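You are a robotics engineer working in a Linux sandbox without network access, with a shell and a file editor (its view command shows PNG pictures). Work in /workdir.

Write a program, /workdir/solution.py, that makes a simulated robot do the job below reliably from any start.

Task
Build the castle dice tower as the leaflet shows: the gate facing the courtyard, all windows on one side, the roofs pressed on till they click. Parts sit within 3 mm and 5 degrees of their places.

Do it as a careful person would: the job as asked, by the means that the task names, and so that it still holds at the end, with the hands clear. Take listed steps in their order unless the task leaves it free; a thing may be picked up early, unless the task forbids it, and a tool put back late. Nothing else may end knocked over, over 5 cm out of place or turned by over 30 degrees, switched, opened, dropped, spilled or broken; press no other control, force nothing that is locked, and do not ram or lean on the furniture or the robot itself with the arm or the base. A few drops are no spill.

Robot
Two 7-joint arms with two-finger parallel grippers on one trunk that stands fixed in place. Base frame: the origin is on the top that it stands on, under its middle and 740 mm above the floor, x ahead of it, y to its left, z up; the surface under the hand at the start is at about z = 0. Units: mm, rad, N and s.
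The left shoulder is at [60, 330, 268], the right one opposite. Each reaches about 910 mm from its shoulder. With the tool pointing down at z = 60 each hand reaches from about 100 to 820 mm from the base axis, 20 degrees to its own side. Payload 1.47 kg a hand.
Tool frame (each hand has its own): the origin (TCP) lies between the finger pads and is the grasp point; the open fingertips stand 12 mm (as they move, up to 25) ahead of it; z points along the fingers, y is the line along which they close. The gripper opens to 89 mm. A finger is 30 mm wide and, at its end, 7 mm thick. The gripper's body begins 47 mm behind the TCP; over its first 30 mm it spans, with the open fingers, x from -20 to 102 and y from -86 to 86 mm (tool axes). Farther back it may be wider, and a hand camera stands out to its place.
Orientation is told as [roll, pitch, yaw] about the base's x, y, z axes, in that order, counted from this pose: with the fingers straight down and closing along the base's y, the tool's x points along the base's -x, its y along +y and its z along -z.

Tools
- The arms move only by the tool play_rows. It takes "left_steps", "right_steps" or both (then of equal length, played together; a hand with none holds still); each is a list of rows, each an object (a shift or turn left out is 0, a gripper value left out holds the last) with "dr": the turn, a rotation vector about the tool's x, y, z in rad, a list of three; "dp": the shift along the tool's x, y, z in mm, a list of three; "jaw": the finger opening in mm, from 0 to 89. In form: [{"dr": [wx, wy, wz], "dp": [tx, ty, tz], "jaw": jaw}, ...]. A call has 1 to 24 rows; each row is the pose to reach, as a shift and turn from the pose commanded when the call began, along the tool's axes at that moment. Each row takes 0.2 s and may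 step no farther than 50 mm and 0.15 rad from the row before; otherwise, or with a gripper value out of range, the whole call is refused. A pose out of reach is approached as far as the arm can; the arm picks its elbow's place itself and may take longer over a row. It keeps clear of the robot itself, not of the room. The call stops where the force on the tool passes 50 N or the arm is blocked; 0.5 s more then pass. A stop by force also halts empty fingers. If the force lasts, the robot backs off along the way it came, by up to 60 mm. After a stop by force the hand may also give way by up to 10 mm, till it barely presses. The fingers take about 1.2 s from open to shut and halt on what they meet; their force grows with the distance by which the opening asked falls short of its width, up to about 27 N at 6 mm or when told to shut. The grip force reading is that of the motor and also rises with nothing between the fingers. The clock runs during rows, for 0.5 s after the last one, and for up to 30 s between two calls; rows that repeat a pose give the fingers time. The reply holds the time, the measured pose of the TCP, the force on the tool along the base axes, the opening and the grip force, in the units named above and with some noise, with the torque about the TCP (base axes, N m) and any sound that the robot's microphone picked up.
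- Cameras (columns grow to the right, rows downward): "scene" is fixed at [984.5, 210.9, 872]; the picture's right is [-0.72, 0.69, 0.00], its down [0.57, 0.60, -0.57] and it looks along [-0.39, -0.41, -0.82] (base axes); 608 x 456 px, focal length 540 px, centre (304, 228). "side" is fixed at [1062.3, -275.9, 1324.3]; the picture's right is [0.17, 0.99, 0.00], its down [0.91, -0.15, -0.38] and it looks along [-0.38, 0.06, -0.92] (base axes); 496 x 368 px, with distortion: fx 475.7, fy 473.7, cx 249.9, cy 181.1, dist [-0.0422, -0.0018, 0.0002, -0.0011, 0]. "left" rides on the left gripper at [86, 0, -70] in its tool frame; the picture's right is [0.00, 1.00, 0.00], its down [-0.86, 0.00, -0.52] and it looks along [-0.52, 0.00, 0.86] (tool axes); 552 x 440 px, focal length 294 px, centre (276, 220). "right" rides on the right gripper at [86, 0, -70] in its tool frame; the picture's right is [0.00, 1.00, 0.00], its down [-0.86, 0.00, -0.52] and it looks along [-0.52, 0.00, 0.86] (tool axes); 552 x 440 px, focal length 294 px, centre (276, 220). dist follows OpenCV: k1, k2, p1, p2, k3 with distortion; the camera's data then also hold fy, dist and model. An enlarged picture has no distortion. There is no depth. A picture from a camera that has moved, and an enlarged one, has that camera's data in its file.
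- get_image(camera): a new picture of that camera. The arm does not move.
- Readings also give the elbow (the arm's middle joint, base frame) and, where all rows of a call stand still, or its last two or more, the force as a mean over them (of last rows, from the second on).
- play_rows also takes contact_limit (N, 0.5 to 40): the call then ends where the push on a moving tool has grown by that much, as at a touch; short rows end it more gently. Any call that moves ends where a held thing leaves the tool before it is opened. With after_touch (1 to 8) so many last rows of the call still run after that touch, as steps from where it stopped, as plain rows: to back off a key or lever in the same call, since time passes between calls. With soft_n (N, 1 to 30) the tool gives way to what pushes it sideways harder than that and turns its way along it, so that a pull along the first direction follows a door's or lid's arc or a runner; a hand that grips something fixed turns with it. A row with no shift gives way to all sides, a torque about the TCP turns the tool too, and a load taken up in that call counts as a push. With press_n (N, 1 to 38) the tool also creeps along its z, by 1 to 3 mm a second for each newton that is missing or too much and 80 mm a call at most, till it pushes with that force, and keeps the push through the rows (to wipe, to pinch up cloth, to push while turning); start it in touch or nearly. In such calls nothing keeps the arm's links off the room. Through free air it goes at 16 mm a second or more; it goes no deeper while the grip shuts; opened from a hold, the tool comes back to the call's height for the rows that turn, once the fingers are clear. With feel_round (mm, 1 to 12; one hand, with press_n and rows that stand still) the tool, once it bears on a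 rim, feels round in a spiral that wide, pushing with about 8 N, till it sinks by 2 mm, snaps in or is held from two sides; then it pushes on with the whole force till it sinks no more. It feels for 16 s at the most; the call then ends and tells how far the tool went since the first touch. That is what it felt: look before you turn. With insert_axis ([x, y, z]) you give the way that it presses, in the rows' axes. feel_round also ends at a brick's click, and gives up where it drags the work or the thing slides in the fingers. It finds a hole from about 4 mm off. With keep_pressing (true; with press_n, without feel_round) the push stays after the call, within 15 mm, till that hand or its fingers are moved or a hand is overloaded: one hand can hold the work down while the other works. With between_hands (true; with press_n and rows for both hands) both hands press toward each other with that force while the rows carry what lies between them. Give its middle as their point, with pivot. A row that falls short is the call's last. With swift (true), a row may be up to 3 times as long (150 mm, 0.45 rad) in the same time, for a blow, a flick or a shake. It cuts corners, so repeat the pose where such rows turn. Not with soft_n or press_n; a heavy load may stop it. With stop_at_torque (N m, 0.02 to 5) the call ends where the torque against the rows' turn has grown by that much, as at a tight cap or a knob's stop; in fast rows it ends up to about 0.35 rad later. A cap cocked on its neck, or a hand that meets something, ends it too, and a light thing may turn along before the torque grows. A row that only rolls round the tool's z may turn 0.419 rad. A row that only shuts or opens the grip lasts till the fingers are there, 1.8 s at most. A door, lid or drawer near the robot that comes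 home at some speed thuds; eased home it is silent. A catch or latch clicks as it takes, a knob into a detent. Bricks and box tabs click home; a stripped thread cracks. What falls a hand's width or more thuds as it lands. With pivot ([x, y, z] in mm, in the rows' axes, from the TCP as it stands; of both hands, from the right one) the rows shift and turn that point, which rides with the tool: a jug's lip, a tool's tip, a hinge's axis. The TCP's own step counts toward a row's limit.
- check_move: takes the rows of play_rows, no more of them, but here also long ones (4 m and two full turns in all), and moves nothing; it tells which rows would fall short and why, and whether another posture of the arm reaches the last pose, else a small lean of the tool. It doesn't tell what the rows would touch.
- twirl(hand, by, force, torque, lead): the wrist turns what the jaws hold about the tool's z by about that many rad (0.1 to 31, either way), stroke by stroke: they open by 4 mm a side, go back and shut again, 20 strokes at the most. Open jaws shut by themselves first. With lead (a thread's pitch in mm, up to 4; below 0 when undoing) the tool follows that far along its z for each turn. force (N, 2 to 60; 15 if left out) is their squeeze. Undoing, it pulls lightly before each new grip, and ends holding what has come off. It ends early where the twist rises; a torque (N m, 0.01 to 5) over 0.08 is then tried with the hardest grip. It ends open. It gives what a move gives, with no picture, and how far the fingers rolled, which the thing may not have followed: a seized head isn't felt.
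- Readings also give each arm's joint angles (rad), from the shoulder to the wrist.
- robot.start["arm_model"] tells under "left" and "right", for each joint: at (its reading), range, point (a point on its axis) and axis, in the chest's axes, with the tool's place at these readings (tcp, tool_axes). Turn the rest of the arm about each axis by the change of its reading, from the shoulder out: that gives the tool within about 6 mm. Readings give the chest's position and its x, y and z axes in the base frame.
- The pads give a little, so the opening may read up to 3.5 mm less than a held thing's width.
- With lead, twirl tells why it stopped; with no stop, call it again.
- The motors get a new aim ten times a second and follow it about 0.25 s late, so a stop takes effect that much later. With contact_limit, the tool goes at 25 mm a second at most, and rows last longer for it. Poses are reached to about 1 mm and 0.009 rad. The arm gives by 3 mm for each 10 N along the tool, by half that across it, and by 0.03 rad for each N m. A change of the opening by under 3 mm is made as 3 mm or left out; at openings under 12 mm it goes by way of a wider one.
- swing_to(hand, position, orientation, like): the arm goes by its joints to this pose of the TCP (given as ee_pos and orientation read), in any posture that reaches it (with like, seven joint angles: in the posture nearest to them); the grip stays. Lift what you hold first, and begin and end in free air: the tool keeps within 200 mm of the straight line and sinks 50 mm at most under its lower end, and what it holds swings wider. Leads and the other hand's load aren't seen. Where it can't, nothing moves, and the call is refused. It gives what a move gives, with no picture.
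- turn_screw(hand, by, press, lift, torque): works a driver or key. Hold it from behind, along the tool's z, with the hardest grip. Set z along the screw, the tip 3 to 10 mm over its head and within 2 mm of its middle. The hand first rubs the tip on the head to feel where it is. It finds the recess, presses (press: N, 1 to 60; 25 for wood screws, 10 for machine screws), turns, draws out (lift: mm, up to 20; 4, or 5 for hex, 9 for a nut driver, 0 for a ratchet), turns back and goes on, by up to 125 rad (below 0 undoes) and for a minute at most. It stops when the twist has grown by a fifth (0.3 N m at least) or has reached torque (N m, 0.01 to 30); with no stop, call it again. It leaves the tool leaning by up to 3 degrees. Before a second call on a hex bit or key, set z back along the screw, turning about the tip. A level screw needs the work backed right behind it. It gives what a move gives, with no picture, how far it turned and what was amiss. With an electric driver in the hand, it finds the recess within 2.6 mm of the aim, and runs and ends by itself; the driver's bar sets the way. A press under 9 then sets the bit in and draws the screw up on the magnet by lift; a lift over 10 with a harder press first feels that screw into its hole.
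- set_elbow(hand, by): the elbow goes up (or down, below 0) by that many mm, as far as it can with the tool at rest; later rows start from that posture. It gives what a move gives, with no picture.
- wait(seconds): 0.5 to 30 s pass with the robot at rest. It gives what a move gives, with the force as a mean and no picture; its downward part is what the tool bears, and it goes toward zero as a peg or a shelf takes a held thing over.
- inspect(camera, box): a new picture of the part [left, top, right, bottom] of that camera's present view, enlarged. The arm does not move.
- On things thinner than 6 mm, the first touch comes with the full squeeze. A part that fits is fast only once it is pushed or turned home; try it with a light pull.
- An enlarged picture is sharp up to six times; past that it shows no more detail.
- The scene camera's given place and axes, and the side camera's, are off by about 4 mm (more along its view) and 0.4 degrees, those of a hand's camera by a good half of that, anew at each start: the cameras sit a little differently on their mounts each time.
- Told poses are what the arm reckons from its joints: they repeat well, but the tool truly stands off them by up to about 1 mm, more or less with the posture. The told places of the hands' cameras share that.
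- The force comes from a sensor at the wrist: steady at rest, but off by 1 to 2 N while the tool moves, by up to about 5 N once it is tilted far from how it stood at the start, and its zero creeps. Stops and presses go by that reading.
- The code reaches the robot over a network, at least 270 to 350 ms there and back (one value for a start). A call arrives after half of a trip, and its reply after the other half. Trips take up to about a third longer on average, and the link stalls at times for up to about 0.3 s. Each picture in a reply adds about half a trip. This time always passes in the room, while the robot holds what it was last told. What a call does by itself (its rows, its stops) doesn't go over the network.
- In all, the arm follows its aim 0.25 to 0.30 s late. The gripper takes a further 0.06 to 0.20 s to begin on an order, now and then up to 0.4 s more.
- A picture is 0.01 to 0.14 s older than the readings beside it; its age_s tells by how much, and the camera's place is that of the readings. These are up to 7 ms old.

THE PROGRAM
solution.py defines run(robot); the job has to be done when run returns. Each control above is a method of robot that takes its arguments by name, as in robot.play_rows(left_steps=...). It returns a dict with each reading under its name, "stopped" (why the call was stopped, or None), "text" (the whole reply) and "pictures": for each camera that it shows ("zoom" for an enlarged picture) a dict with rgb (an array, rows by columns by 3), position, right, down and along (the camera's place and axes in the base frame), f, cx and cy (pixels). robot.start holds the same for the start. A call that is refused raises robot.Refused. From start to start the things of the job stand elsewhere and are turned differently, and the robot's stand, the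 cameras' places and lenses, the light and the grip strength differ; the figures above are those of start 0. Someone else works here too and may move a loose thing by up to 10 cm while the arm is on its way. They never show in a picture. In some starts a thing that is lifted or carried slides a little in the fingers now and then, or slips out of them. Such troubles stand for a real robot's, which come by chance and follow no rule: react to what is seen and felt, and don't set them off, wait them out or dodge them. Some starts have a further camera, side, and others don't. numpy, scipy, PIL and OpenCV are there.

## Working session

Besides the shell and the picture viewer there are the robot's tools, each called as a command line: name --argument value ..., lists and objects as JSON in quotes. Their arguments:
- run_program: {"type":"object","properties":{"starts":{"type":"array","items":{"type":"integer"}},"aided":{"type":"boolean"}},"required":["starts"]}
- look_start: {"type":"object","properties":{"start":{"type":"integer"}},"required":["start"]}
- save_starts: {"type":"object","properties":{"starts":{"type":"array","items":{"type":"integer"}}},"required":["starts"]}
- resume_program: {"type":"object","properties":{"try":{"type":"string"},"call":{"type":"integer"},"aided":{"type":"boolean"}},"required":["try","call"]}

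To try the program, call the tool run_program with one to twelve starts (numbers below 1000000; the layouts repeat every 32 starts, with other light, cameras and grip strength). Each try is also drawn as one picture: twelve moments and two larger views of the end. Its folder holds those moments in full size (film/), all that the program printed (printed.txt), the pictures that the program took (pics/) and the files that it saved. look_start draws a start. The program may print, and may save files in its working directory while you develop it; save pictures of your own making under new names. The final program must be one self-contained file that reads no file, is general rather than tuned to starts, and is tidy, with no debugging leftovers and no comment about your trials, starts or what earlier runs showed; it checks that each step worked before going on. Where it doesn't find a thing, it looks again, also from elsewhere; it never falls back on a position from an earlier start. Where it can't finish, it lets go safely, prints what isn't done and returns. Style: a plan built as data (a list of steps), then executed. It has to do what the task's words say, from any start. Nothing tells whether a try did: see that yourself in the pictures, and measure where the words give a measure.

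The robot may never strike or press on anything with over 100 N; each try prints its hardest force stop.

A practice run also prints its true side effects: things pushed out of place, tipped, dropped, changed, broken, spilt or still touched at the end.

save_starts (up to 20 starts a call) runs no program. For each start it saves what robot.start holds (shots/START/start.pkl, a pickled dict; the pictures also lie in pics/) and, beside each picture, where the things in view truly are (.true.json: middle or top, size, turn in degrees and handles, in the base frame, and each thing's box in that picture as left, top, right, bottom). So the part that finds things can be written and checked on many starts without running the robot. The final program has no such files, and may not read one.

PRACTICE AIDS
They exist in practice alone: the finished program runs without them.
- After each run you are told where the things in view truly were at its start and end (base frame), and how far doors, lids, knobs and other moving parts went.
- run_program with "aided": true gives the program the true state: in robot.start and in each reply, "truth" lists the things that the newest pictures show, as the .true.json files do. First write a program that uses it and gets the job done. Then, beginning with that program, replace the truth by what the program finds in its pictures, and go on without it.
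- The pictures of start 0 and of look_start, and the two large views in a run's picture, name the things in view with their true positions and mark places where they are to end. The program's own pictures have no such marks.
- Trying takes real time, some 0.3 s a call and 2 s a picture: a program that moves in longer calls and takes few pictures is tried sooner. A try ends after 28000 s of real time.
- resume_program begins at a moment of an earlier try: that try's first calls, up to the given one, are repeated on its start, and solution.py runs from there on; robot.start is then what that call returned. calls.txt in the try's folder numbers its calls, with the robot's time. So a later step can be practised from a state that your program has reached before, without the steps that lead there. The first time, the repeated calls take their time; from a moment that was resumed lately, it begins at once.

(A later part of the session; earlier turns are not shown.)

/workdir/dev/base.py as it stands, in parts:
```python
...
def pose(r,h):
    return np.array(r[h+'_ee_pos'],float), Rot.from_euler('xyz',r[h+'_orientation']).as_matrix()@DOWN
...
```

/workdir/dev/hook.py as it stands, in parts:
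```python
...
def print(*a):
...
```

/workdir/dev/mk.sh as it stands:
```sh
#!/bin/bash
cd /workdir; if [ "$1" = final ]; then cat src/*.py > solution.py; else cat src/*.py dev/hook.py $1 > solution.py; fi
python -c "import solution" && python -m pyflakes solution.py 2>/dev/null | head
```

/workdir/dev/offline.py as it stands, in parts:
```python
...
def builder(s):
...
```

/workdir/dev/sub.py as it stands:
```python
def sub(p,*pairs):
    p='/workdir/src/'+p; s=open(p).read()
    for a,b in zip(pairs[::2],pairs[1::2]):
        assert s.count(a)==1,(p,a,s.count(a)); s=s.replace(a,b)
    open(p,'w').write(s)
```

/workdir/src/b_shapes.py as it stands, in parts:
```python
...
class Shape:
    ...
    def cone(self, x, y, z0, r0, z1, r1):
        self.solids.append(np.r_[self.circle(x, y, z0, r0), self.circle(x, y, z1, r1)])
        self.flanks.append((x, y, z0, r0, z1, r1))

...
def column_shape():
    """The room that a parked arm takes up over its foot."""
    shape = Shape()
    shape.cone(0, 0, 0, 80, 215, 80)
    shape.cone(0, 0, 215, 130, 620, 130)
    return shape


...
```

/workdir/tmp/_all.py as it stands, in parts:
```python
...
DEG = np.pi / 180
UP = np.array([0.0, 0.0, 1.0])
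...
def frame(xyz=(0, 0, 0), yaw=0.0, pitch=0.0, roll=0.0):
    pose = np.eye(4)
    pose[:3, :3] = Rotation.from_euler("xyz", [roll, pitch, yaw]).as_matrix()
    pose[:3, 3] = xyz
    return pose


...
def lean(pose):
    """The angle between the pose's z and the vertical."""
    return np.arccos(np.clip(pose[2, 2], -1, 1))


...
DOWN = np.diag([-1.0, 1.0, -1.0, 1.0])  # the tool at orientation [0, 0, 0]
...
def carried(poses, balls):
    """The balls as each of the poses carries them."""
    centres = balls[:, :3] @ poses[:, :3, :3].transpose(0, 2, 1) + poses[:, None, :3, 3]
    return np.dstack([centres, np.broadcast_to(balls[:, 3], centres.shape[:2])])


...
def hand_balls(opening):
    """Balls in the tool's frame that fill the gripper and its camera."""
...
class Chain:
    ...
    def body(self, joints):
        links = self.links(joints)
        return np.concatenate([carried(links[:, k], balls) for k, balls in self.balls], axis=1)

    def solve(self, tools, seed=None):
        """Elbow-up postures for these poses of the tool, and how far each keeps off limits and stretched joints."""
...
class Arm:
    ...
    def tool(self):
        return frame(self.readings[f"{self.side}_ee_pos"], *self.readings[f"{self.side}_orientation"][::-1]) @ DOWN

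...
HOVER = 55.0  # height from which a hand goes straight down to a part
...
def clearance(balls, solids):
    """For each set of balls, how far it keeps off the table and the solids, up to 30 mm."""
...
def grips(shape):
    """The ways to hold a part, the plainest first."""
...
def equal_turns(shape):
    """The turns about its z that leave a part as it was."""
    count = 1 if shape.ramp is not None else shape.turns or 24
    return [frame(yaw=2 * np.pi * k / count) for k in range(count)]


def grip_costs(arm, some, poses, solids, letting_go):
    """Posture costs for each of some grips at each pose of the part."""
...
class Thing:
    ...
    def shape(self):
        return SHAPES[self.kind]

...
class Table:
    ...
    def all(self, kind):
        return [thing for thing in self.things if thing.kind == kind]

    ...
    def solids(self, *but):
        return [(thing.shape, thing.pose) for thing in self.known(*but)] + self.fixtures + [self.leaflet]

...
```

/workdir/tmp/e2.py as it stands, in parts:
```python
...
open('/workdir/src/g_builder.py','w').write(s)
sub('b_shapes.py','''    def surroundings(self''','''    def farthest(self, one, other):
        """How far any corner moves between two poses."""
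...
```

```bash
cd /workdir && cat src/c_vision.py
```

```text
# ------------------------------------------------------------------ pictures

VIVID = ("red", "yellow", "blue")  # colours that show in any light


def ramp(value, zero, one):
    return np.clip((value - zero) / (one - zero), 0, 1)


def tints(rgb):
    """Warmth, greenness and brightness of each pixel, on a log scale."""
    r, g, b = np.log(cv2.GaussianBlur(rgb.astype(np.float32), (0, 0), 0.7) + 6).transpose(2, 0, 1)
    return np.dstack([(r - b) / 2, g - (r + b) / 2, g])


def mat_tint(rgb):
    """The tint of the green table mat, which serves as the white balance."""
    pixels = tints(rgb)[::3, ::3].reshape(-1, 3)
    tint = np.array([0.0, 0.15, 4.7])
    for width in (0.09, 0.06, 0.05, 0.05):
        near = (np.abs(pixels - tint) < (3 * width, width, 0.8)).all(1)
        if near.sum() > 200:
            tint = np.median(pixels[near], axis=0)
    return tint


def camera_pose(picture):
    return axes_pose(picture["position"], [picture[k] for k in ("right", "down", "along")])


def unhidden(points, eye, others):
    """Which of the points the eye sees past the other things, given as pairs of shape and pose."""
    seen = np.ones(len(points), bool)
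    for shape, pose in others:
        rays, middle = points - eye, apply(pose, shape.middle) - eye
        near = seen & (norm(np.cross(rays, middle), axis=1) < shape.radius * norm(rays, axis=1))
        if near.any():
            seen[near] = ~shape.hides(apply(inv(pose), points[near]), apply(inv(pose), eye))
    return seen


def kept(method):
    """Has a view keep the maps that the method makes."""
    @wraps(method)
    def keeping(view, argument):
        if (method, argument) not in view.maps:
            view.maps[method, argument] = method(view, argument)
        return view.maps[method, argument]
    return keeping


class View:
    """A picture with its camera."""

    def __init__(self, picture, pose=None, mat=None):
        self.pose = camera_pose(picture) if pose is None else pose
        self.f = picture["f"]
        self.centre = np.array([picture["cx"], picture["cy"]]) - 0.5
        self.rgb = np.ascontiguousarray(picture["rgb"])
        self.size = np.array(self.rgb.shape[1::-1])
        self.mat = mat_tint(self.rgb) if mat is None else mat
        self.maps = {}

    @property
    def eye(self):
        return self.pose[:3, 3]

    def depth(self, points):
        return (np.asarray(points) - self.eye) @ self.pose[:3, 2]

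    def project(self, points):
        local = (np.asarray(points) - self.eye) @ self.pose[:3, :3]
        return local[..., :2] / np.maximum(local[..., 2:], 1) * self.f + self.centre

    def on_level(self, pixels, z):
        """Where the pixels' rays meet the level z."""
        flat = (np.asarray(pixels, float) - self.centre) / self.f
        rays = np.concatenate([flat, np.ones(flat.shape[:-1] + (1,))], -1) @ self.pose[:3, :3].T
        return self.eye + rays * ((z - self.eye[2]) / np.minimum(rays[..., 2], -1e-3))[..., None]

    def scale(self, point):
        """Pixels per mm at the point."""
        return self.f / max(self.depth(point), 20.0)

    def inside(self, pixels, border=0):
        return ((pixels >= border) & (pixels < self.size - 1 - border)).all(-1)

    def box_round(self, points):
        """The part of the picture that holds the points, a sixth of the whole at least."""
        pixels = np.clip(self.project(points), 0, self.size)
        low, high = pixels.min(0), pixels.max(0)
        half = self.size / 2 * np.clip(((high - low) / self.size).max(), 1 / 6, 1)
        middle = np.clip((low + high) / 2, half, self.size - half)
        return [int(v) for v in np.round(np.r_[middle - half, middle + half])]

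    @cached_property
    def tone(self):
        return cv2.GaussianBlur(np.sqrt(self.rgb.astype(np.float32) + 8), (0, 0), 0.8)

    @cached_property
    def tint(self):
        return tints(self.rgb) - (self.mat - (0, 0.15, 0)).astype(np.float32)

    @kept
    def colour(self, name):
        """How well each pixel goes with the named colour, from 0 to 1."""
        warm, green, bright = self.tint.transpose(2, 0, 1)
        strength, hue = np.hypot(warm, green), np.arctan2(green, warm) / DEG

        def hued(middle, half, least):
            off = np.abs((hue - middle + 180) % 360 - 180)
            return ramp(off, half + 6, half - 6) * ramp(strength, 0.75 * least, 1.25 * least)

        neutral = ramp(np.abs(green), 0.11, 0.06) * ramp(np.abs(warm), 0.24, 0.16)
        return {
            "blue": lambda: hued(-172, 26, 0.25),
            "purple": lambda: hued(-100, 32, 0.3),
            "red": lambda: hued(-41, 18, 0.25),
            "yellow": lambda: hued(37, 16, 0.33),
            "orange": lambda: hued(14, 24, 0.65),
            "tan": lambda: hued(20, 20, 0.11) * ramp(strength, 0.6, 0.45),
            "felt": lambda: hued(97, 26, 0.33),
            "mat": lambda: ramp(np.abs(green - 0.16), 0.1, 0.06) * ramp(np.abs(warm), 0.24, 0.16),
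            "white": lambda: neutral * ramp(bright, -0.1, 0.2),
            "paper": lambda: neutral * ramp(bright, -0.35, -0.05),
            "dark": lambda: ramp(bright, -0.15, -0.45),
            "stone": lambda: ramp(np.abs(green + 0.07), 0.17, 0.12) * ramp(np.abs(warm - 0.17), 0.38, 0.28),
        }[name]().astype(np.float32)

    @kept
    def halo(self, name):
        """How much an edge counts at each pixel: little, if it is away from a vivid colour that is asked for."""
        if name not in VIVID:
            return np.ones(self.size[::-1], np.float32)
        return np.maximum(cv2.dilate(self.colour(name), np.ones((5, 5))), 0.05)

    @kept
    def edge_map(self, width):
        """For each pixel and eight directions across: how clearly an edge runs within that many pixels."""
        tone = cv2.GaussianBlur(self.tone, (0, 0), 0.25 * width) * np.float32(np.hypot(1, 0.2 * width) / 8)
        dx, dy = cv2.Sobel(tone, -1, 1, 0), cv2.Sobel(tone, -1, 0, 1)
        slopes = np.dstack([norm(dx * np.cos(a) + dy * np.sin(a), axis=2) for a in np.arange(8) * np.pi / 8])
        slopes = np.maximum(slopes - np.roll(slopes, 4, axis=2), 0)
        return cv2.dilate((slopes / (slopes + 0.25)).astype(np.float32), np.ones((width, width)))

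    def lookup(self, table, pixels, *layer):
        """The table's values at the pixels; 0 outside the picture."""
        column, row = np.moveaxis(np.clip(pixels + 0.5, 0, self.size - 1).astype(int), -1, 0)
        return table[(row, column, *layer)] * self.inside(pixels)

    def tinge(self, name, points):
        """For each point: 1 where it has the named colour, -1 where not, 0 outside the picture."""
        pixels = self.project(points)
        return 2 * self.lookup(self.colour(name), pixels) - self.inside(pixels)

    def edge_points(self, shape, pose, others=(), spacing=5.0):
        """The thing's edge points that show here, with their pixels and normals in the picture."""
        spacing /= self.scale(apply(pose, shape.middle))
        points, directions = shape.samples(apply(inv(pose), self.eye), spacing)
        points, directions = apply(pose, points), directions @ pose[:3, :3].T
        pixels = self.project(points)
        keep = self.inside(pixels, 4)
        keep[keep] = unhidden(points[keep], self.eye, others)
        along = self.project(points + 0.1 * directions) - pixels
        keep &= norm(along, axis=1) > 0.02 * self.scale(apply(pose, shape.middle))
        normals = along[keep, ::-1] * (1, -1) / norm(along[keep], axis=1, keepdims=True)
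        return points[keep], pixels[keep], normals

    def steepness(self, pixels, normals, reach, colour):
        """Offsets along the normals, half a pixel apart, and the picture's slope at each."""
        offsets = np.arange(-reach - 1, reach + 1.1, 0.5)
        tones = 0
        for aside in (-2.0, 0.0, 2.0):
            spots = (pixels + aside * normals[:, ::-1] * (1, -1))[:, None] + offsets[:, None] * normals[:, None]
            tones = tones + cv2.remap(self.tone, spots.astype(np.float32), None, cv2.INTER_CUBIC,
                                      borderMode=cv2.BORDER_REPLICATE) / 3
        halo = self.lookup(self.halo(colour), pixels[:, None] + offsets[1:-1, None] * normals[:, None])
        return offsets[1:-1], halo * norm(tones[:, 2:] - tones[:, :-2], axis=2)

    def nearest_edges(self, pixels, normals, reach, colour):
        """How far along each normal an edge lies, and how clear it is."""
        offsets, slope = self.steepness(pixels, normals, reach, colour)
        peaks = (slope[:, 1:-1] >= slope[:, 2:]) & (slope[:, 1:-1] > slope[:, :-2])
        appeal = peaks * np.sqrt(slope[:, 1:-1]) * np.exp(-0.5 * (offsets[1:-1] / (0.6 * reach)) ** 2)
        best, rows = appeal.argmax(1) + 1, np.arange(len(pixels))
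        a, b, c = (slope[rows, best + k] for k in (-1, 0, 1))
        fine = np.clip(0.25 * (a - c) / np.minimum(a - 2 * b + c, -1e-6), -0.5, 0.5)
        return offsets[best] + fine, ramp(b, 0.1, 0.45) * peaks.any(1)

    def sensitivity(self, points, normals, about):
        """Pixels along the normals for each mm and rad of a motion in the frame `about`."""
        local = (points - self.eye) @ self.pose[:3, :3]
        pull = np.c_[normals, -(normals * local[:, :2]).sum(1) / local[:, 2]] * self.f / local[:, 2:]
        pull = pull @ self.pose[:3, :3].T @ about[:3, :3]
        return np.c_[pull, np.cross(apply(inv(about), points), pull)]


@dataclass
class Fit:
    pose: np.ndarray
    quality: float  # the share of the model's edges that the picture bears out


def fair_shares(normals):
    """Weights that give the edges of each direction about the same say."""
    weights = 1 / np.maximum(((normals @ normals.T) ** 8).mean(1), 0.1)
    return weights / weights.sum()


def level_frame(shape, pose):
    """A frame with z up at the thing's middle."""
    return frame(apply(pose, shape.middle), heading(pose))


def best_start(view, shape, pose, ranges, others=(), about=None):
    """Tries a grid of motions (half ranges for the six axes) and gives the pose that best meets edges."""
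    about = level_frame(shape, pose) if about is None else about
    points, pixels, normals = view.edge_points(shape, pose, others, spacing=8.0)
    if len(points) < 8:
        return pose
    gain = view.sensitivity(points, normals, about)
    ranges = np.array(ranges, float)
    travel = ranges * np.sqrt((gain ** 2).mean(0))
    step = max(1.5, (np.prod(2 * travel[ranges > 0] + 1) / 9000) ** (1 / np.count_nonzero(ranges)))
    grid = np.array(list(product(*[np.linspace(-r, r, 2 * int(np.ceil(t / step)) + 1)
                                   for r, t in zip(ranges, travel)])))
    moves = grid @ gain.T
    reach = int(np.abs(moves).max()) + 2
    offsets, slope = view.steepness(pixels, normals, reach, shape.colour)
    slope = cv2.dilate(slope / (slope + 0.4), np.ones((1, 2 * int(step) - 1)))
    columns = np.round((moves - offsets[0]) * 2).astype(int)
    scores = slope[np.arange(len(points)), columns] @ fair_shares(normals)
    scores -= 0.02 * norm(grid / np.maximum(ranges, 1e-9), axis=1)
    return about @ from_vector(grid[scores.argmax()]) @ inv(about) @ pose


def fit(view, shape, pose, freedom, others=(), about=None, start=None, reaches=(5, 3, 2, 2)):
    """Moves the model onto the picture's edges; `freedom` is how far it may stray on each of six axes."""
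    about = level_frame(shape, pose) if about is None else about
    stiffness = np.diag(1 / np.square(freedom))
    motion = np.zeros(6) if start is None else to_vector(inv(about) @ start @ inv(pose) @ about)
    quality = 0.0
    for reach in reaches:
        now = about @ from_vector(motion)
        points, pixels, normals = view.edge_points(shape, now @ inv(about) @ pose, others)
        if len(points) < 10:
            return Fit(pose, 0.0)
        offsets, clear = view.nearest_edges(pixels, normals, reach, shape.colour)
        gain, step = view.sensitivity(points, normals, now), np.zeros(6)
        for width in np.geomspace(reach, 0.25 * reach, 5):
            weights = clear / (1 + ((offsets - gain @ step) / width) ** 2)
            step = np.linalg.solve((gain.T * weights) @ gain + stiffness,
                                   gain.T @ (weights * offsets) - stiffness @ motion)
        motion = to_vector(from_vector(motion) @ from_vector(step))
        quality = float(fair_shares(normals) @ (clear * ramp(np.abs(offsets - gain @ step), 1.3, 0.6)))
    return Fit(about @ from_vector(motion) @ inv(about) @ pose, quality)


def coat(view, shape, pose):
    """How well each pixel of the thing's picture goes with its colour."""
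    mask = np.zeros(view.size[::-1], np.uint8)
    for solid in shape.painted:
        corners = np.clip(view.project(apply(pose, solid)), -1e4, 1e4)
        cv2.fillConvexPoly(mask, cv2.convexHull(np.round(8 * corners).astype(np.int32)), 1, shift=3)
    return np.r_[view.colour(shape.colour)[mask > 0], 0]


def weighed(view, shape, result):
    """The fit, marked down where the thing lacks its colour or is cut off by the picture's border."""
    shown = view.inside(view.project(apply(result.pose, shape.corners)), -0.05 * view.size).mean()
    support = ramp(coat(view, shape, result.pose).mean(), 0, 0.35) * ramp(shown, 0, 0.8)
    return Fit(result.pose, result.quality * np.sqrt(support))


def lock_on(view, shape, pose, play, others):
    """Fits a thing that lies within `play` mm of the pose."""
    turn = min(0.3, 1.5 * play / shape.radius) * (bool(shape.turns) or lean(pose) > 0.1)
    freedom = (5, 5, 0.3 if shape.sway else 1, 0.004 + shape.sway, 0.004 + shape.sway, 0.1)

    def settled(pose, parts):
        hiding = [*others, (shape.holder, pose)] if shape.holder and lean(pose) < 0.2 else others
        for part in parts:
            pose = best_start(view, shape, pose, np.array([play, play, 0, shape.sway, shape.sway, turn]) * part, hiding)
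        return weighed(view, shape, fit(view, shape, pose, freedom, hiding, reaches=(3, 2, 2)))

    result = settled(pose, (1.0, 0.4, 0.15)[:2 + bool(shape.sway)])
    if not shape.period or result.quality < 0.4:
        return result
    rivals = [settled(result.pose @ frame((k * shape.period, 0, 0)), (0.2,)) for k in (-2, -1, 1, 2)]
    area = len(coat(view, shape, result.pose))
    return max(result, *rivals, key=lambda rival: rival.quality + (2 * coat(view, shape, rival.pose) - 1).sum() / area)


def lock_on_askew(view, shape, pose, others):
    """Fits a thing that lies about there, but propped up on something."""
    about, ground, results = level_frame(shape, pose), apply(pose, shape.corners)[:, 2].min(), []
    tilts = [(0, 0)] + [tilt for size in (0.22, 0.5) for tilt in Shape.circle(0, 0, 0, size, 8)[:, :2]]
    for pitch, roll in tilts:
        start = shape.stood(about @ frame(pitch=pitch, roll=roll) @ inv(about) @ pose, ground)
        middle = apply(start, shape.middle)
        start = shifted(start, view.on_level(view.project(about[:3, 3]), middle[2]) - middle)
        start = best_start(view, shape, start, (5, 5, 0, 0, 0, 0.15), others)
        results.append(fit(view, shape, start, (5, 5, 5, 0.2, 0.2, 0.2), others, reaches=(9, 6, 4, 3, 2)))
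    best = max(results, key=lambda result: result.quality)
    return weighed(view, shape, fit(view, shape, best.pose, (5, 5, 5, 0.2, 0.2, 0.2), others))


def plumbed(view, shape, pose, about):
    """A held pennant, swung about the grip till its outline ends where its colour does."""
    foot, above = view.project(apply(pose, [(0, 0, 0), (0, 0, 20)]))
    along, steps = (foot - above) / norm(foot - above), np.linspace(-10, 10, 201) * view.scale(pose[:3, 3])
    end = steps[np.cumsum(view.lookup(view.colour(shape.colour), foot + steps[:, None] * along) - 0.5).argmax()]
    swings = np.linspace(-0.18, 0.18, 145)
    poses = [about @ frame(pitch=swing) @ inv(about) @ pose for swing in swings]
    ends = np.array([((view.project(apply(swung, shape.corners)) - foot) @ along).max() for swung in poses])
    return poses[np.argmin(np.abs(ends - end) + 20 * np.abs(swings))] if steps[5] < end < steps[-5] else pose


def search(view, shape, rest, ground, others, count):
    """Finds things of this shape that lie as `rest` does, at any place and heading; best first.

    `ground` gives the level that things stand on at a point.
    """
    rest = shape.stood(shifted(rest, -apply(rest, shape.middle)), 0)
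    height = apply(rest, shape.middle)[2]
    step = np.clip(shape.radius / 14, 2, 8)
    turns = shape.turns if abs(rest[2, 2]) > 0.99 else 1
    spread = norm(apply(rest, shape.corners)[:, :2], axis=1).max()
    yaws = np.linspace(0, 2 * np.pi / max(turns, 1), int(np.pi * spread / step / turns) + 1 if turns else 1, False)
    poses = [frame(yaw=yaw) @ rest for yaw in yaws]
    scale = view.scale(view.on_level(view.size / 2, height))
    density = cv2.blur(view.colour(shape.colour), (int(1.2 * shape.radius * scale) + 1,) * 2)
    edges = view.edge_map(int(step * scale) | 1)
    corners = view.on_level(list(product(*zip((0, 0), view.size))), height)[:, :2]
    low, high = np.maximum(corners.min(0), (0, -900)), np.minimum(corners.max(0), 900)
    offsets = step * np.array(list(product(np.arange(-9.5, 10), np.arange(-9.5, 10), (0,))))
    hits = []
    for x, y in product(*[np.arange(a + 10 * step, b + 10 * step, 20 * step) for a, b in zip(low, high)]):
        tile = np.array([x, y, ground(np.array([x, y, 0]))])
        middles = tile + offsets + height * UP
        presence = ramp(view.lookup(density, view.project(middles)), 0.03, 0.15)
        keep = presence > 0
        keep[keep] = unhidden(middles[keep], view.eye, others)
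        if not keep.any():
            continue
        for pose in poses:
            pose = shifted(pose, tile)
            points, directions = (rows @ pose[:3, :3].T for rows in shape.sketch(apply(inv(pose), view.eye)))
            points += pose[:3, 3]
            along = view.project(points + 0.1 * directions) - view.project(points)
            bins = np.round(np.arctan2(along[:, 0], -along[:, 1]) * 8 / np.pi).astype(int) % 8
            scores = view.lookup(edges, view.project(points + offsets[keep, None]), bins).mean(1) * presence[keep]
            hits.append((scores.max(), shifted(pose, offsets[keep][scores.argmax()])))
    picked = []
    for score, pose in sorted(hits, key=lambda hit: -hit[0]):
        if len(picked) == count or score < 0.25:
            break
        if all(apart(pose, other) > 3 * step or angle_between(pose, other) > 7 * step / spread for other in picked):
            picked.append(pose)
    found = []
    for pose in picked:
        middle = apply(pose, shape.middle)
        pose = shifted(pose, view.on_level(view.project(middle), ground(middle) + height) - middle)
        found.append(lock_on(view, shape, pose, 1.5 * step, others))
    return sorted(found, key=lambda result: -result.quality)


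def storey_turn(view, shape, pose, others, expected):
    """Tells a storey's four sides apart by its ramp and window; in doubt, it keeps to the pose expected."""
    top, scores = shape.corners[:, 2].max(), []
    mouth = np.array(list(product(np.linspace(-22, 22, 12), np.linspace(-22, 22, 12), (top,))))
    poses = [pose @ frame(yaw=k * np.pi / 2) for k in range(4)]

    def agreement(colour, points, there):
        return np.mean(view.tinge(colour, points) * np.where(there, 1, -1) * unhidden(points, view.eye, others))

    for turned in poses:
        eye = apply(inv(turned), view.eye)
        (x0, z0), (x1, z1) = shape.ramp
        normal, rays = np.array([z0 - z1, 0, x1 - x0]), mouth - eye
        steps = (((x0, 0, z0) - eye) @ normal) / (rays @ normal)
        x, y, _ = (eye + rays * steps[:, None]).T
        score = agreement("felt", apply(turned, mouth), (steps > 1) & (x > x0) & (x < x1) & (np.abs(y) < 25))
        for side in poses:
            if apply(inv(side), view.eye)[1] < -50:
                score += 0.3 * agreement("yellow", apply(side, shape.window), side is turned)
        scores.append(score + 0.1 * (expected is not None and angle_between(turned, expected) < 0.3))
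    return poses[np.argmax(scores)]


def facing(point):
    """Rows [x, y, heading] of the places from which the leaflet would face the point."""
    yaw, away, aside = np.array(list(product(np.arange(0, 360, 5) * DEG, range(90, 400, 14), range(-196, 200, 14)))).T
    places = np.c_[point[0] - away * np.cos(yaw) + aside * np.sin(yaw),
                   point[1] - away * np.sin(yaw) - aside * np.cos(yaw), yaw]
    return places[norm(places[:, :2], axis=1) < norm(point[:2]) + 50]


def find_tent(views, shape, places):
    """Finds the leaflet near one of the places, by the colours at its marks."""
    def score(places):
        x, y, yaw = places.T[..., None]
        cos, sin, total = np.cos(yaw), np.sin(yaw), 0
        for view, (colour, weight, points) in product(views, shape.marks):
            u, v, z = points.T
            placed = np.stack([x + cos * u - sin * v, y + sin * u + cos * v, z + 0 * x], -1)
            front = cos * (view.eye[0] - x) + sin * (view.eye[1] - y) > -0.25 * view.eye[2]
            total = total + weight * (view.tinge(colour, placed) * front).mean(1)
        return total

    for step in (14.0, 7.0, 3.0):
        best = places[np.argsort(-score(places))[:20]]
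        places = best[:, None] + np.array(list(product((-2, -1, 0, 1, 2), repeat=3))) * (step, step, step / 200)
        places = places.reshape(-1, 3)
    scores = score(places)
    x, y, yaw = places[scores.argmax()]
    return Fit(frame((x, y, 0), yaw), scores.max())


def calibrate(picture, opening, mount):
    """The true pose of a hand's camera in the tool's frame, from the finger pads that it sees."""
    view, pads = View(picture, mount), pads_shape(opening)
    start = best_start(view, pads, np.eye(4), (6, 6, 10, 0, 0, 0.015), about=mount)
    result = fit(view, pads, np.eye(4), (2, 2, 2.5, 0.004, 0.004, 0.004), about=mount, start=start)
    return Fit(inv(result.pose) @ mount, result.quality)
```

```bash
cd /workdir && cat dev/offline.py dev/hook.py tmp/d5.py tmp/d2.py; cat dev/sum.py
```

```text
"""a Builder set up from the truth of a saved start, with a purely kinematic robot"""
import sys; sys.path.insert(0,'/workdir/dev')
from load import *; from views import *
M=load(); globals().update({k:v for k,v in vars(M).items() if not k.startswith('__')})
np.set_printoptions(precision=2,suppress=True,linewidth=200)
LEAF=pickle.load(open('/workdir/tmp/leaf.pkl','rb'))
class R:
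    class Refused(Exception): pass
def put(arm,joints=None,tool=None):
    if joints is None:
        joints,lee=arm.chain.solve(tool[None],arm.joints); joints=joints[0]
        if lee[0]<0: arm.readings.setdefault('warn',[]).append('unreach')
    tool=arm.chain.tools(joints)[0]
    arm.readings.update({arm.side+'_joint angles':joints,arm.side+'_ee_pos':tool[:3,3],arm.side+'_orientation':Rotation.from_matrix((tool@DOWN)[:3,:3]).as_euler('xyz')})
    if arm.load: arm.load.pose=arm.tool@inv(arm.grip.hold)
Arm.swing=lambda a,j:put(a,j)
Arm.glide=lambda a,g,*x,**k:put(a,tool=g)
Arm.jaw=lambda a,o:a.readings.update({a.side+'_opening':o})
def builder(s):
    r=R(); r.start=start(s)
    b=Builder(r,[Thing(kind,home) for home,kinds in KIT.items() for kind in kinds])
    b.park()
    for t in truth(s):
        k=kind_of(t); p=true_pose(M,t)
        if t['tilt']>20: p=SHAPES[k].stood(p,4)
        th=[x for x in b.all(k) if not x.known]
        if th: b.relocate(th[0],p)
    def mean(*kinds): return np.mean([t.pose[:3,3] for t in b.known() if t.kind in kinds],0)
    lr=b.all('long rampart')[0].pose; h=heading(lr)
    sr=b.all('short rampart')[0].pose[:3,3]; d=(sr-mean('long rampart'))[:2]; 
    if d@[np.cos(h),np.sin(h)]<0: h+=np.pi
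    b.relocate(b.all('white tray')[0],frame(sr*(1,1,0),h)@frame((-75,95,0),np.pi/2))
    b.relocate(b.all('orange tray')[0],frame(mean('gatehouse','crown','beige storey','purple storey')*(1,1,0),h+np.pi/2))
    b.leaflet=(LEAFLETS[0],LEAF[s][0]) if s!=25 else (LEAFLETS[1],frame((334,-117,0),44*DEG))
    return b
def desc(ways,final):
    if not ways: return 'NONE'
    return ('' if final else 'RELAY ')+'+'.join(f"{w.arm.side[0]} c{w.cost:.1f} t{lean(w.source@w.grip.hold@DOWN)/DEG:.0f}>{lean(w.end@w.grip.hold@DOWN)/DEG:.0f}" for w in ways)
def play(b,t,ways,spot=False):
    w=ways[0]; a=w.arm
    try:
        if a.opening>w.grip.opening+3: a.jaw(w.grip.opening)
        b.travel(a,shifted(w.source@w.grip.hold,HOVER*UP)); a.glide(w.source@w.grip.hold); a.jaw(w.grip.width); a.load,a.grip=t,w.grip
        if spot:
            for k in range(1,11): a.glide(w.source@frame(yaw=k/10*heading(inv(w.source)@w.end))@w.grip.hold)
        else:
            a.glide(shifted(a.tool,HOVER*UP))
            if len(ways)>1:
                b.travel(a,w.end@w.grip.hold); g=a; w=ways[1]; a=w.arm; a.jaw(w.grip.opening)
                b.move(a,shifted(w.source@w.grip.hold,HOVER*UP)) or a.readings.setdefault("warn",[]).append("NOTAKE"); a.glide(w.source@w.grip.hold); a.jaw(w.grip.width); a.load,a.grip=t,w.grip
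                g.load=None; g.glide(g.tool@frame((0,0,-80)))
            b.travel(a,shifted(w.end@w.grip.hold,HOVER*UP)); a.glide(w.end@w.grip.hold)
        t.pose=w.end; b.release(a)
        return ' '.join(a.readings.pop('warn',[]))
    except Trouble as e:
        for a in b.arms: a.load=None; put(a,a.chain.solve(a.rest[None])[0][0])
        t.pose=ways[-1].end
        return f' !!{e}'
def simulate(b,mess=None,quiet=True):
    out=[]
    for step in PLAN:
        if step.action=='turn':
            t=b.all(step.kind)[0]
            for k in range(4):
                if t.seat is None or not b.left_of(step): break
                w=best_turn(b.arms,t.shape,t.pose,-heading(t.seat),b.solids(t))
                if not w: out.append('NOTURN'); break
                out.append(f'turn {heading(t.seat)/DEG:.0f} '+desc([w],1)+play(b,t,[w],True)); t.seat=inv(b.courtyard.pose)@w.end
        if step.action=='press':
            for t in b.all('roof'):
                try: b.fingertips_over(apply(t.pose,26*UP),b.solids(*b.all('roof')))
                except Trouble as e: out.append(f'press !!{e}')
        if step.action=='check':
            try: assert b.hover_over(b.courtyard.middle); b.park()
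            except Trouble as e: out.append(f'check !!{e}')
        if step.action!='fetch': continue
        while b.left_of(step):
            loose=[t for t in b.all(step.kind) if t.seat is None and t.known]
            if not loose: out.append(step.kind+' unseen'); break
            t=max(loose,key=lambda t:round(lean(t.pose)))
            tag=mess(b,t) if mess else ''
            seats=[seat@turn for seat in b.left_of(step) for turn in equal_turns(t.shape)]
            ds=[]; t0=time.time(); L='L'*int(lean(t.pose)>1); show=bool(tag); goals=[b.courtyard.pose@x for x in seats]
            for k in range(4):
                ways=b.choose(t,goals); final=ways and min(apart(ways[-1].end,g) for g in goals)<1
                note=play(b,t,ways) if ways else ''; ds.append(desc(ways,final)+note)
                show|=not final or (ways[0].cost>1.5 and not L) or bool(note)
                if not ways or final: break
            if show: out.append(f"{t.kind[:5]}{L}{tag or ''} {' / '.join(ds)} ({time.time()-t0:.0f}s)")
            t.seat=inv(b.courtyard.pose)@ways[-1].end if ways and final else seats[0]; t.pose=b.courtyard.pose@t.seat
    return out
if __name__=='__main__':
    for s in map(int,sys.argv[1:]): print(s,' | '.join(simulate(builder(s))),flush=True)


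# ---- development log
import pickle as _pickle, time as _time, sys as _sys, traceback as _tb
np.set_printoptions(precision=2, suppress=True, linewidth=250)
_LOG, _STATE, _LINES, _print = [], {}, [], print


def print(*a):
    line = ' '.join(map(str, a))
    _LINES.append(line)
    with open('dev.txt', 'a') as f:
        f.write(line + '\n')
    if not line.startswith((' ', '=')):
        _print(line)


class _Proxy:
    def __init__(self, robot):
        self._r, self.start, self.Refused, self.n = robot, robot.start, robot.Refused, _STATE.get('n', 0)

    def __getattr__(self, name):
        def call(**kw):
            self.n += 1
            try:
                r = getattr(self._r, name)(**kw)
            except self.Refused as e:
                self.n -= 1
                print(f'    #{self.n} REFUSED {name} {e}')
                raise
            side = kw.get('hand') or ('left' if 'left_steps' in kw else 'right' if 'right_steps' in kw else None)
            if side:
                rows = kw.get(side + '_steps', [{}])
                opt = {k: np.round(v, 2).tolist() for k, v in kw.items() if k in ('contact_limit', 'press_n', 'insert_axis', 'soft_n')}
                heard = [l for l in r['text'].split('\n') if l.startswith('heard')]
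                who = [f.f_code.co_name for f, _ in _tb.walk_stack(_sys._getframe(1))]
                who = [w for w in who if w not in ('play', 'glide', 'carry', 'w', 'swing', 'bear_down', 'call')][:2]
                print(f"    #{self.n} t{r['t']:.0f} {side[0]} {name[:5]} {'<'.join(who)} n{len(rows)} {opt or ''} p{np.array(r[side + '_ee_pos'])} "
                      f"F{np.array(r[side + '_wrist_force'])} o{r[side + '_opening']} {heard or ''} {(r['stopped'] or '')[:90]}")
            return r
        return call


def _wrap(owner, name, after=None, before=None):
    f = getattr(owner, name) if not isinstance(owner, dict) else owner[name]

    def w(*a, **k):
        b = before(*a, **k) if before else None
        t = _time.process_time()
        r = f(*a, **k)
        if after:
            after(r, b, _time.process_time() - t, *a, **k)
        return r
    w.__name__ = name
    owner.__setitem__(name, w) if isinstance(owner, dict) else setattr(owner, name, w)


def _v(pose):
    return f"{pose[:3, 3]} h{heading(pose) / DEG:.1f} l{lean(pose) / DEG:.1f}"


def _d(a, b):
    v = to_vector(inv(a) @ b)
    return f"d{v[:3]} r{v[3:] / DEG}"


def _name(shape):
    return next((k for k, s in SHAPES.items() if s is shape), '?')


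def _looked(view, b, dt, arm, points=None):
    table = _STATE['table']
    who = [f.f_code.co_name for f, _ in _tb.walk_stack(_sys._getframe(1)) if f.f_code.co_name not in ('w', 'close_up')][0]
    view.entry = dict(n=table.robot.n, who=who, side=arm.side, pose=view.pose, f=view.f, cx=view.centre[0] + .5, cy=view.centre[1] + .5,
                      png=cv2.imencode('.png', view.rgb)[1], mat=view.mat, tool=arm.tool, opening=arm.opening, fits=[],
                      things=[(t.kind, t.pose, t.seat, t is arm.load) for t in table.known()], leaflet=table.leaflet[1])
    _LOG.append(view.entry)
    print(f'    #{table.robot.n} look {len(_LOG) - 1} {who}')


def _fitted(r, b, dt, view, shape, pose, *a, **k):
    who = [f.f_code.co_name for f, _ in _tb.walk_stack(_sys._getframe(1)) if f.f_code.co_name not in ('w', 'close_up')][0]
    if who == 'measure_load' and a[0][0] > 4:
        _STATE.setdefault('wide', []).append(r)
        if len(_STATE['wide']) < 9:
            return
        r = max(_STATE['wide'], key=lambda x: x.quality + (x is r) * -(0.1 + 0.008 * shape.farthest(pose, r.pose)))
        _STATE['wide'] = []
        print(f'      wide q{r.quality:.2f} {_d(pose, r.pose)}')
    elif who not in ('lock_on', 'search', 'calibrate', 'lock_on_askew') and hasattr(view, 'entry'):
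        view.entry['fits'].append((who, _name(shape), pose, r.pose, r.quality))
        print(f'      {who} {_name(shape)} q{r.quality:.2f} {_d(pose, r.pose)}')


def _sighted(r, b, dt, table, thing, pose, view, others):
    view.entry['fits'].append(('note', thing.kind, pose, thing.pose, 1))
    print(f'      seen {thing.kind} {_v(thing.pose)}')


def _chosen(r, b, dt, table, thing, goals):
    ways = r
    final = ways and min(apart(ways[-1].end, g) for g in goals) < 1
    if not ways:
        print(f"== {thing.kind} NO WAY w0 from {_v(thing.pose)} ({dt:.0f}s)")
    for way in ways:
        print(f"== {thing.kind} {'RELAY' * (not final)}{'HAND' * (len(ways) > 1)} {way.arm.side} c{way.cost:.1f} tilt {lean(way.source @ way.grip.hold @ DOWN) / DEG:.0f}>"
              f"{lean(way.end @ way.grip.hold @ DOWN) / DEG:.0f} w{way.grip.width} from {_v(way.source)} to {_v(way.end)} ({dt:.0f}s)")


def _played(r, b, dt, arm, rows, **options):
    if arm.load and 'mouth' in _STATE:
        print(f"         rel {_d(_STATE['mouth'], arm.load.pose)}")


def _enter(table, arm, mouth, fitting, attempt):
    _STATE['mouth'] = mouth


def _leave(r, b, dt, table, arm, mouth, fitting, attempt):
    del _STATE['mouth']
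    print(f"   in {arm.load.kind} attempt {attempt} {r} {_d(mouth, arm.load.pose)}")


def _snapshot(table, step=None):
    holder = lambda shape: next((k for k, s in SHAPES.items() if s.holder is shape), None)
    lens = lambda v: dict(f=v.f, cx=v.centre[0] + .5, cy=v.centre[1] + .5, size=v.size, mat=v.mat)
    _SNAPS[table.robot.n] = dict(n=table.robot.n, things=[dict(vars(t)) for t in table.things], arm_model=table.robot.start['arm_model'],
                                 fixtures=[(holder(s), p) for s, p in table.fixtures[1:]], leaflet=(LEAFLETS.index(table.leaflet[0]), table.leaflet[1]),
                                 arms=[(a.mount, lens(a.lens)) for a in table.arms])
    print(f'   snapshot {table.robot.n}')


def _restore(table, snap):
    for t, d in zip(table.things, snap['things']):
        vars(t).update(d)
    table.fixtures[1:] = [(SHAPES[k].holder, p) for k, p in snap['fixtures']]
    table.leaflet = LEAFLETS[snap['leaflet'][0]], snap['leaflet'][1]
    for a, (mount, lens) in zip(table.arms, snap['arms']):
        a.mount, a.lens.mat, a.settled = mount, lens['mat'], False


_SNAPS = {}
for _n in ('fetch', 'press', 'turn'):
    _wrap(Builder, _n, None, _snapshot)
_wrap(Arm, 'holds_at', None, lambda arm, pose: print(f'      holds {_d(arm.load.pose, pose)} in tool {(inv(arm.tool) @ pose)[:3, 3]}'))
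_wrap(Arm, 'look', _looked)
_wrap(Arm, 'play', _played)
_wrap(globals(), 'fit', _fitted)
_wrap(globals(), 'lock_on', _fitted)
_wrap(globals(), 'lock_on_askew', _fitted)
_wrap(Table, 'note_sighting', _sighted)
_wrap(Table, 'candidates', lambda r, b, dt, table, view, thing, others: print(
    f'      search {thing.kind} {dt:.0f}s', *[f'{x.quality:.2f}@{x.pose[0, 3]:.0f},{x.pose[1, 3]:.0f}' + 'L' * int(lean(x.pose) > .2) for x in r[:6]]))
_wrap(Table, '__init__', lambda r, b, dt, table, *a: _STATE.update(table=table))
_wrap(Table, 'survey', lambda r, b, dt, table: print('   leaflet', LEAFLETS.index(table.leaflet[0]), _v(table.leaflet[1])))
_wrap(Builder, 'choose', _chosen)
_wrap(globals(), 'best_turn', lambda w, b, dt, arms, shape, pose, angle, solids: print(f'== turn {angle / DEG:.1f}', w and f'{w.arm.side} c{w.cost:.1f} by {heading(inv(pose) @ w.end) / DEG:.0f} tilt {lean(w.source @ w.grip.hold @ DOWN) / DEG:.0f}'))
_wrap(globals(), 'plumbed', lambda r, b, dt, view, shape, pose, about: hasattr(view, 'entry') and view.entry['fits'].append(('plumbed', _name(shape), pose, r, 1)))
_wrap(Builder, 'dip_in', _leave, _enter)
_wrap(Builder, 'drop_in', _leave, _enter)
_run = run


def run(robot):
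    snap = globals().get('_RESUME')
    if snap:
        _STATE['n'] = snap['n']
    proxy = _Proxy(robot)
    if snap:
        pictures = {side: dict(lens, rgb=np.zeros((*lens['size'][::-1], 3), 'u1'), position=np.zeros(3), right=(1, 0, 0), down=(0, 1, 0), along=(0, 0, 1))
                    for side, (_, lens) in zip(('left', 'right'), snap['arms'])}
        proxy.start = dict(robot.start, arm_model=snap['arm_model'], pictures=pictures)
        if 'left_ee_pos' not in proxy.start:
            proxy.start = dict(proxy.wait(seconds=0.5), arm_model=snap['arm_model'], pictures=pictures)
        Table.survey = lambda table: _restore(table, snap)
    try:
        _run(proxy)
    finally:
        _pickle.dump(_SNAPS, open('snaps.pkl', 'wb'))
        _pickle.dump(_LOG, open('log.pkl', 'wb'))
        import resource
        print(f'peak MB {resource.getrusage(resource.RUSAGE_SELF).ru_maxrss // 1024} cpu {_time.process_time():.0f}')
import sys; sys.path.insert(0,'/workdir/dev')
from offline import *
for s in map(int,sys.argv[1:]):
    b=builder(s)
    def mess(b,t):
        if t.kind=='roof' and lean(t.pose)<.2 or 'penn' in t.kind:
            some=grips(t.shape)[:200]; src=t.pose@np.array(equal_turns(t.shape))
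            out=[]
            for a in b.arms:
                c=grip_costs(a,some,src,b.solids(t),False); tw=a.twin; a.twin=[]
                c2=grip_costs(a,some,src,b.solids(t),False); a.twin=tw
                out.append((int(np.isfinite(c).sum()),int(np.isfinite(c2).sum())))
            print('  ',t.kind,t.pose[:3,3].round(),out)
        return ''
    print(s,' | '.join(simulate(b,mess)),flush=True)
import sys; sys.path.insert(0,'dev')
from offline import *
b=builder(0); out,J=pickle.load(open(sorted(glob.glob('runs/*/probe.pkl'))[-1],'rb')); arm=b.arms[1]
print(J)
rows={}
for yaw,az,z,tilt,d,pose,why,rad in out:
    j,lw=arm.chain.solve(pose[None])
    c=min(clearance(carried(pose[None],hand_balls(89)),arm.twin)[0],clearance(arm.chain.body(j),arm.twin)[0])
    rows.setdefault((az,z,tilt),[]).append(f"{yaw}:{d:4.0f}({c:4.0f}){why[-4:]}")
for k,v in rows.items(): print(k,' '.join(v))
"""compact summary of a run: one line a part"""
import sys,re
for run in sys.argv[1:]:
    print('#####',run); cur=''
    last=''
    for l in open(f'/workdir/runs/{run}/dev.txt'):
        l=l.rstrip(); t=l.split()
        if not t: continue
        m=re.match(r'\s+#(\d+) t(\d+)',l)
        if m: last=f'#{m[1]}'
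        if l.startswith('=='):
            print(cur); cur=last+' '+re.sub(r' w[\d.]+ from.*','',l[3:]).replace('  ',' ').replace('tilt ','')+':'
        elif not l.startswith(' '): cur+=f' !!{last} '+l
        elif m and 'heard' in l: cur+=' ['+re.search(r"heard: ([^']*)",l)[1]+']'
        elif t[0].startswith('#') and t[1]=='look': cur+=f' L{t[2]}' if t[3] in('sight','overview') else ''
        elif t[0] in('sight','follow','confirm','measure_load'):
            q=re.search(r'q(\d\.\d+)',l)[1]; d=[float(x) for x in re.search(r'd\[(.*?)\]',l)[1].split()]; n=sum(x*x for x in d)**.5
            cur+=' '+t[0][0]+q.lstrip('0')+(f'({n:.1f})' if n>2 else '')
        elif t[0]=='in': cur+=' <'+('ok' if 'True' in l else 'MISS')+' '+re.search(r'd\[(.*?)\]',l)[1].split()[2]+'>'
        elif 'REFUSED' in l: cur+=' R'
    print(cur,last)
```

```bash
cd /workdir && export OMP_NUM_THREADS=1 && dev/mk.sh && cat > tmp/d6.py <<'E'
import sys; sys.path.insert(0,'/workdir/dev')
from offline import *
for s in map(int,sys.argv[1:]):
    b=builder(s)
    t=min(b.all('roof'),key=lambda t:norm(t.pose[:2,3]-(60,330)))
    print(s,t.pose[:3,3],lean(t.pose))
    some=grips(t.shape)[:300]; src=t.pose@np.array(equal_turns(t.shape))
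    a=b.arms[1]; tw=a.twin; a.twin=[]
    c=grip_costs(a,some,src,b.solids(t),False); a.twin=tw
    rows=[]
    for i,j in zip(*np.nonzero(np.isfinite(c))):
        g=some[i]; tool=(src[j]@g.hold)[None]; up=frame(HOVER*UP)@tool
        J,_=a.chain.solve(tool); J2,_=a.chain.solve(up)
        r=[c[i,j]+g.cost,lean(tool[0]@DOWN)/DEG]
        for s_ in tw:
            r+=[clearance(carried(tool,hand_balls(g.opening)),[s_])[0],clearance(carried(up,hand_balls(g.opening)),[s_])[0],clearance(a.chain.body(J),[s_])[0],clearance(a.chain.body(J2),[s_])[0]]
        rows.append(r)
    rows=np.array(rows); print(len(rows))
    k=np.argsort(-rows[:,2:].min(1))[:8]; print(rows[k])
    k=np.argsort(rows[:,0])[:5]; print(rows[k])
E
python tmp/d6.py 1 14; python tmp/d2.py | head -40
```

```text
1 [187.   222.     4.04] 0.0
506
[[ 1.36  7.5   4.72 30.   30.   30.    4.72  0.94  9.61  9.61]
 [ 0.81  7.5   4.72 30.   30.   30.    4.72  0.94  8.51  8.51]
 [ 1.1   7.5   4.72 30.   30.   30.    4.72  0.94 12.07 12.08]
 [ 0.83  7.5   4.72 30.   30.   30.    4.72  0.94 13.23 13.23]
 [ 0.82  7.5   4.72 30.   30.   30.    4.72  0.94 13.   12.99]
 [ 0.81  7.5   4.72 30.   30.   30.    4.72  0.94 11.39 11.38]
 [ 1.36  7.5   4.72 30.   30.   30.    4.72  0.94  9.61  9.61]
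 [ 1.1   7.5   4.72 30.   30.   30.    4.72  0.94 12.07 12.08]]
[[  0.34   0.     6.53  30.    30.    30.     2.03 -12.97 -17.15 -17.15]
 [  0.34   0.     6.53  30.    30.    30.     2.03 -12.97 -17.15 -17.15]
 [  0.34   0.     6.53  30.    30.    30.     0.63 -11.17 -17.15 -17.15]
 [  0.34   0.     6.53  30.    30.    30.     0.63 -11.17 -17.15 -17.15]
 [  0.34   0.     6.53  30.    30.    30.     2.03  -4.2  -17.19 -17.19]]
14 [186.   214.     4.04] 0.0
522
[[ 1.05  7.5   4.72 30.   30.   30.    4.72  0.94 17.65 17.66]
 [ 1.31  7.5   4.72 30.   30.   30.    4.72  0.94 15.6  15.61]
 [ 0.82  7.5   4.72 30.   30.   30.    4.72  0.94 17.67 17.67]
 [ 0.81  7.5   4.72 30.   30.   30.    4.72  0.94 18.36 18.36]
 [ 0.81  7.5   4.72 30.   30.   30.    4.72  0.94 15.63 15.62]
 [ 0.81  7.5   4.72 30.   30.   30.    4.72  0.94 15.63 15.62]
 [ 0.81  7.5   4.72 30.   30.   30.    4.72  0.94 18.36 18.36]
 [ 0.81  7.5   4.72 30.   30.   30.    4.72  0.94 11.32 11.32]]
[[  0.36   0.     6.53  30.    30.    30.     2.03 -11.16 -12.14 -12.14]
 [  0.36   0.     6.53  30.    30.    30.     2.03 -11.16 -12.14 -12.14]
 [  0.36   0.     6.53  30.    30.    30.     2.03 -10.68 -12.13 -12.14]
 [  0.36   0.     6.53  30.    30.    30.     2.03 -10.68 -12.13 -12.14]
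 [  0.36   0.     6.53  30.    30.    30.     2.03 -10.68 -12.14 -12.15]]
[-0.57 -0.55  0.01  2.25  0.01  1.44 -0.57]
(-75, 30, 0) 90: 181(  -3) arm 150: 181(  -3) arm 210: 181(  -3) arm 270: 181( -10) arm 330: 182(  -2) arm
(-75, 30, 10) 90: 133( -10) arm 150: 133( -10) arm 210: 136( -17) arm 270: 154( -21)body 330: 135(  -8) arm
(-75, 30, 20) 90:  89( -23) arm 150: 120(  -4)body 210: 126( -16)body 270: 135( -22)body 330: 120(  -4)body
(-75, 90, 0) 90: 182(  -2) arm 150: 182(  -2) arm 210: 184(  -0) arm 270: 184(  -7) arm 330: 184(  -4) arm
(-75, 90, 10) 90: 145(  -9) arm 150: 149( -13) arm 210: 153( -11) arm 270: 149( -26) arm 330: 146( -16) arm
(-75, 90, 20) 90: 116( -12) arm 150: 119( -14) arm 210: 123( -19) arm 270: 136( -22) arm 330: 119( -16) arm
(-60, 30, 0) 90: 178(  -6) arm 150: 178(  -6) arm 210: 179(  -5) arm 270: 178(  -6) arm 330: 179(  -5) arm
(-60, 30, 10) 90: 135(  -8) arm 150: 136(  -8) arm 210: 143( -12)body 270: 141( -15) arm 330: 136( -20) arm
(-60, 30, 20) 90:  97( -14) arm 150: 113(  -1)body 210: 133( -11)body 270: 122( -17)body 330: 118( -20)body
(-60, 90, 0) 90: 179(  -5) arm 150: 179(  -5) arm 210: 192(   8) arm 270: 179(  -7) arm 330: 181(  -7) arm
(-60, 90, 10) 90: 148(  -9) arm 150: 148( -10) arm 210: 164(  -1) arm 270: 148( -15) arm 330: 149( -15) arm
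(-60, 90, 20) 90: 126( -13) arm 150: 120( -13) arm 210: 135( -12) arm 270: 120( -19) arm 330: 120( -19) arm
(-40, 30, 0) 90: 169( -15) arm 150: 169( -15) arm 210: 169( -15) arm 270: 169( -15) arm 330: 175( -20) arm
(-40, 30, 10) 90: 130( -12) arm 150: 130( -12) arm 210: 146(  -5)body 270: 130( -12) arm 330: 159( -20)body
(-40, 30, 20) 90: 123(  -4)body 150:  97( -15) arm 210: 136(  -4)body 270: 123(  -4)body 330: 139( -22)body
(-40, 90, 0) 90: 169( -15) arm 150: 171( -13) arm 210: 175(  -9) arm 270: 181(  -3) arm 330: 171( -24) arm
(-40, 90, 10) 90: 143( -17) arm 150: 141( -13) arm 210: 146( -18) arm 270: 152( -10) arm 330: 152( -27) arm
(-40, 90, 20) 90: 117( -15) arm 150: 120( -12) arm 210: 125( -15)body 270: 123( -15) arm 330: 130( -31) arm
(-15, 30, 0) 90: 169( -15) arm 150: 141( -43) arm 210: 141( -43) arm 270: 169( -15) arm 330: 178( -14)body
(-15, 30, 10) 90: 149(  -4)body 150: 118( -25)body 210: 135(  -8) arm 270: 149(  -4)body 330: 162( -14)body
(-15, 30, 20) 90: 138(  -4)body 150: 103(  -9) arm 210: 130(   2)body 270: 139(  -3)body 330: 142( -16)body
(-15, 90, 0) 90: 155( -29) arm 150: 141( -43) arm 210: 140( -44) arm 270: 153( -31) arm 330: 172( -19)body
(-15, 90, 10) 90: 139( -18)body 150: 106( -42) arm 210: 130( -18)body 270: 139( -18)body 330: 155( -21) arm
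(-15, 90, 20) 90: 126( -16)body 150:  97( -26)body 210: 117( -14)body 270: 128( -15)body 330: 135( -23) arm
```

```bash
cd /workdir && export OMP_NUM_THREADS=1 && cat dev/sub.py && cat > tmp/e.py <<'E'
import sys; sys.path.insert(0,'/workdir/dev')
from sub import sub
sub('b_shapes.py','''    shape.cone(0, 0, 0, 80, 215, 80)
    shape.cone(0, 0, 215, 130, 620, 130)''','''    shape.cone(0, 0, 0, 78, 215, 78)
    shape.cone(0, 0, 215, 123, 620, 123)''')
E
python tmp/e.py && dev/mk.sh && (python dev/offline.py 1 14 19 > tmp/o1.txt & python dev/offline.py 25 28 > tmp/o2.txt; wait; cat tmp/o1.txt tmp/o2.txt)
```

```text
def sub(p,*pairs):
    p='/workdir/src/'+p; s=open(p).read()
    for a,b in zip(pairs[::2],pairs[1::2]):
        assert s.count(a)==1,(p,a,s.count(a)); s=s.replace(a,b)
    open(p,'w').write(s)
1 roof r c1.5 t8>8 (2s) | red p r c2.4 t8>8 (1s) | yello r c1.6 t23>23 (1s) | turn -60 r c0.4 t0>0
14 turn -60 r c0.4 t0>0
19 roof r c1.6 t8>7 (3s) | red p r c1.8 t8>8 (0s) | turn -60 l c1.0 t0>0
25 roof r c1.8 t8>7 (3s) | red p r c2.4 t8>7 (1s) | turn -60 r c0.4 t0>0
28 roof r c1.6 t8>8 (3s) | red p r c1.8 t8>8 (0s) | turn -60 l c1.0 t0>0/workdir/tmp/_all.py:1425: UserWarning: Gimbal lock detected. Setting third angle to zero since it is not possible to uniquely determine all angles.
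  arm.swing(joints)
```

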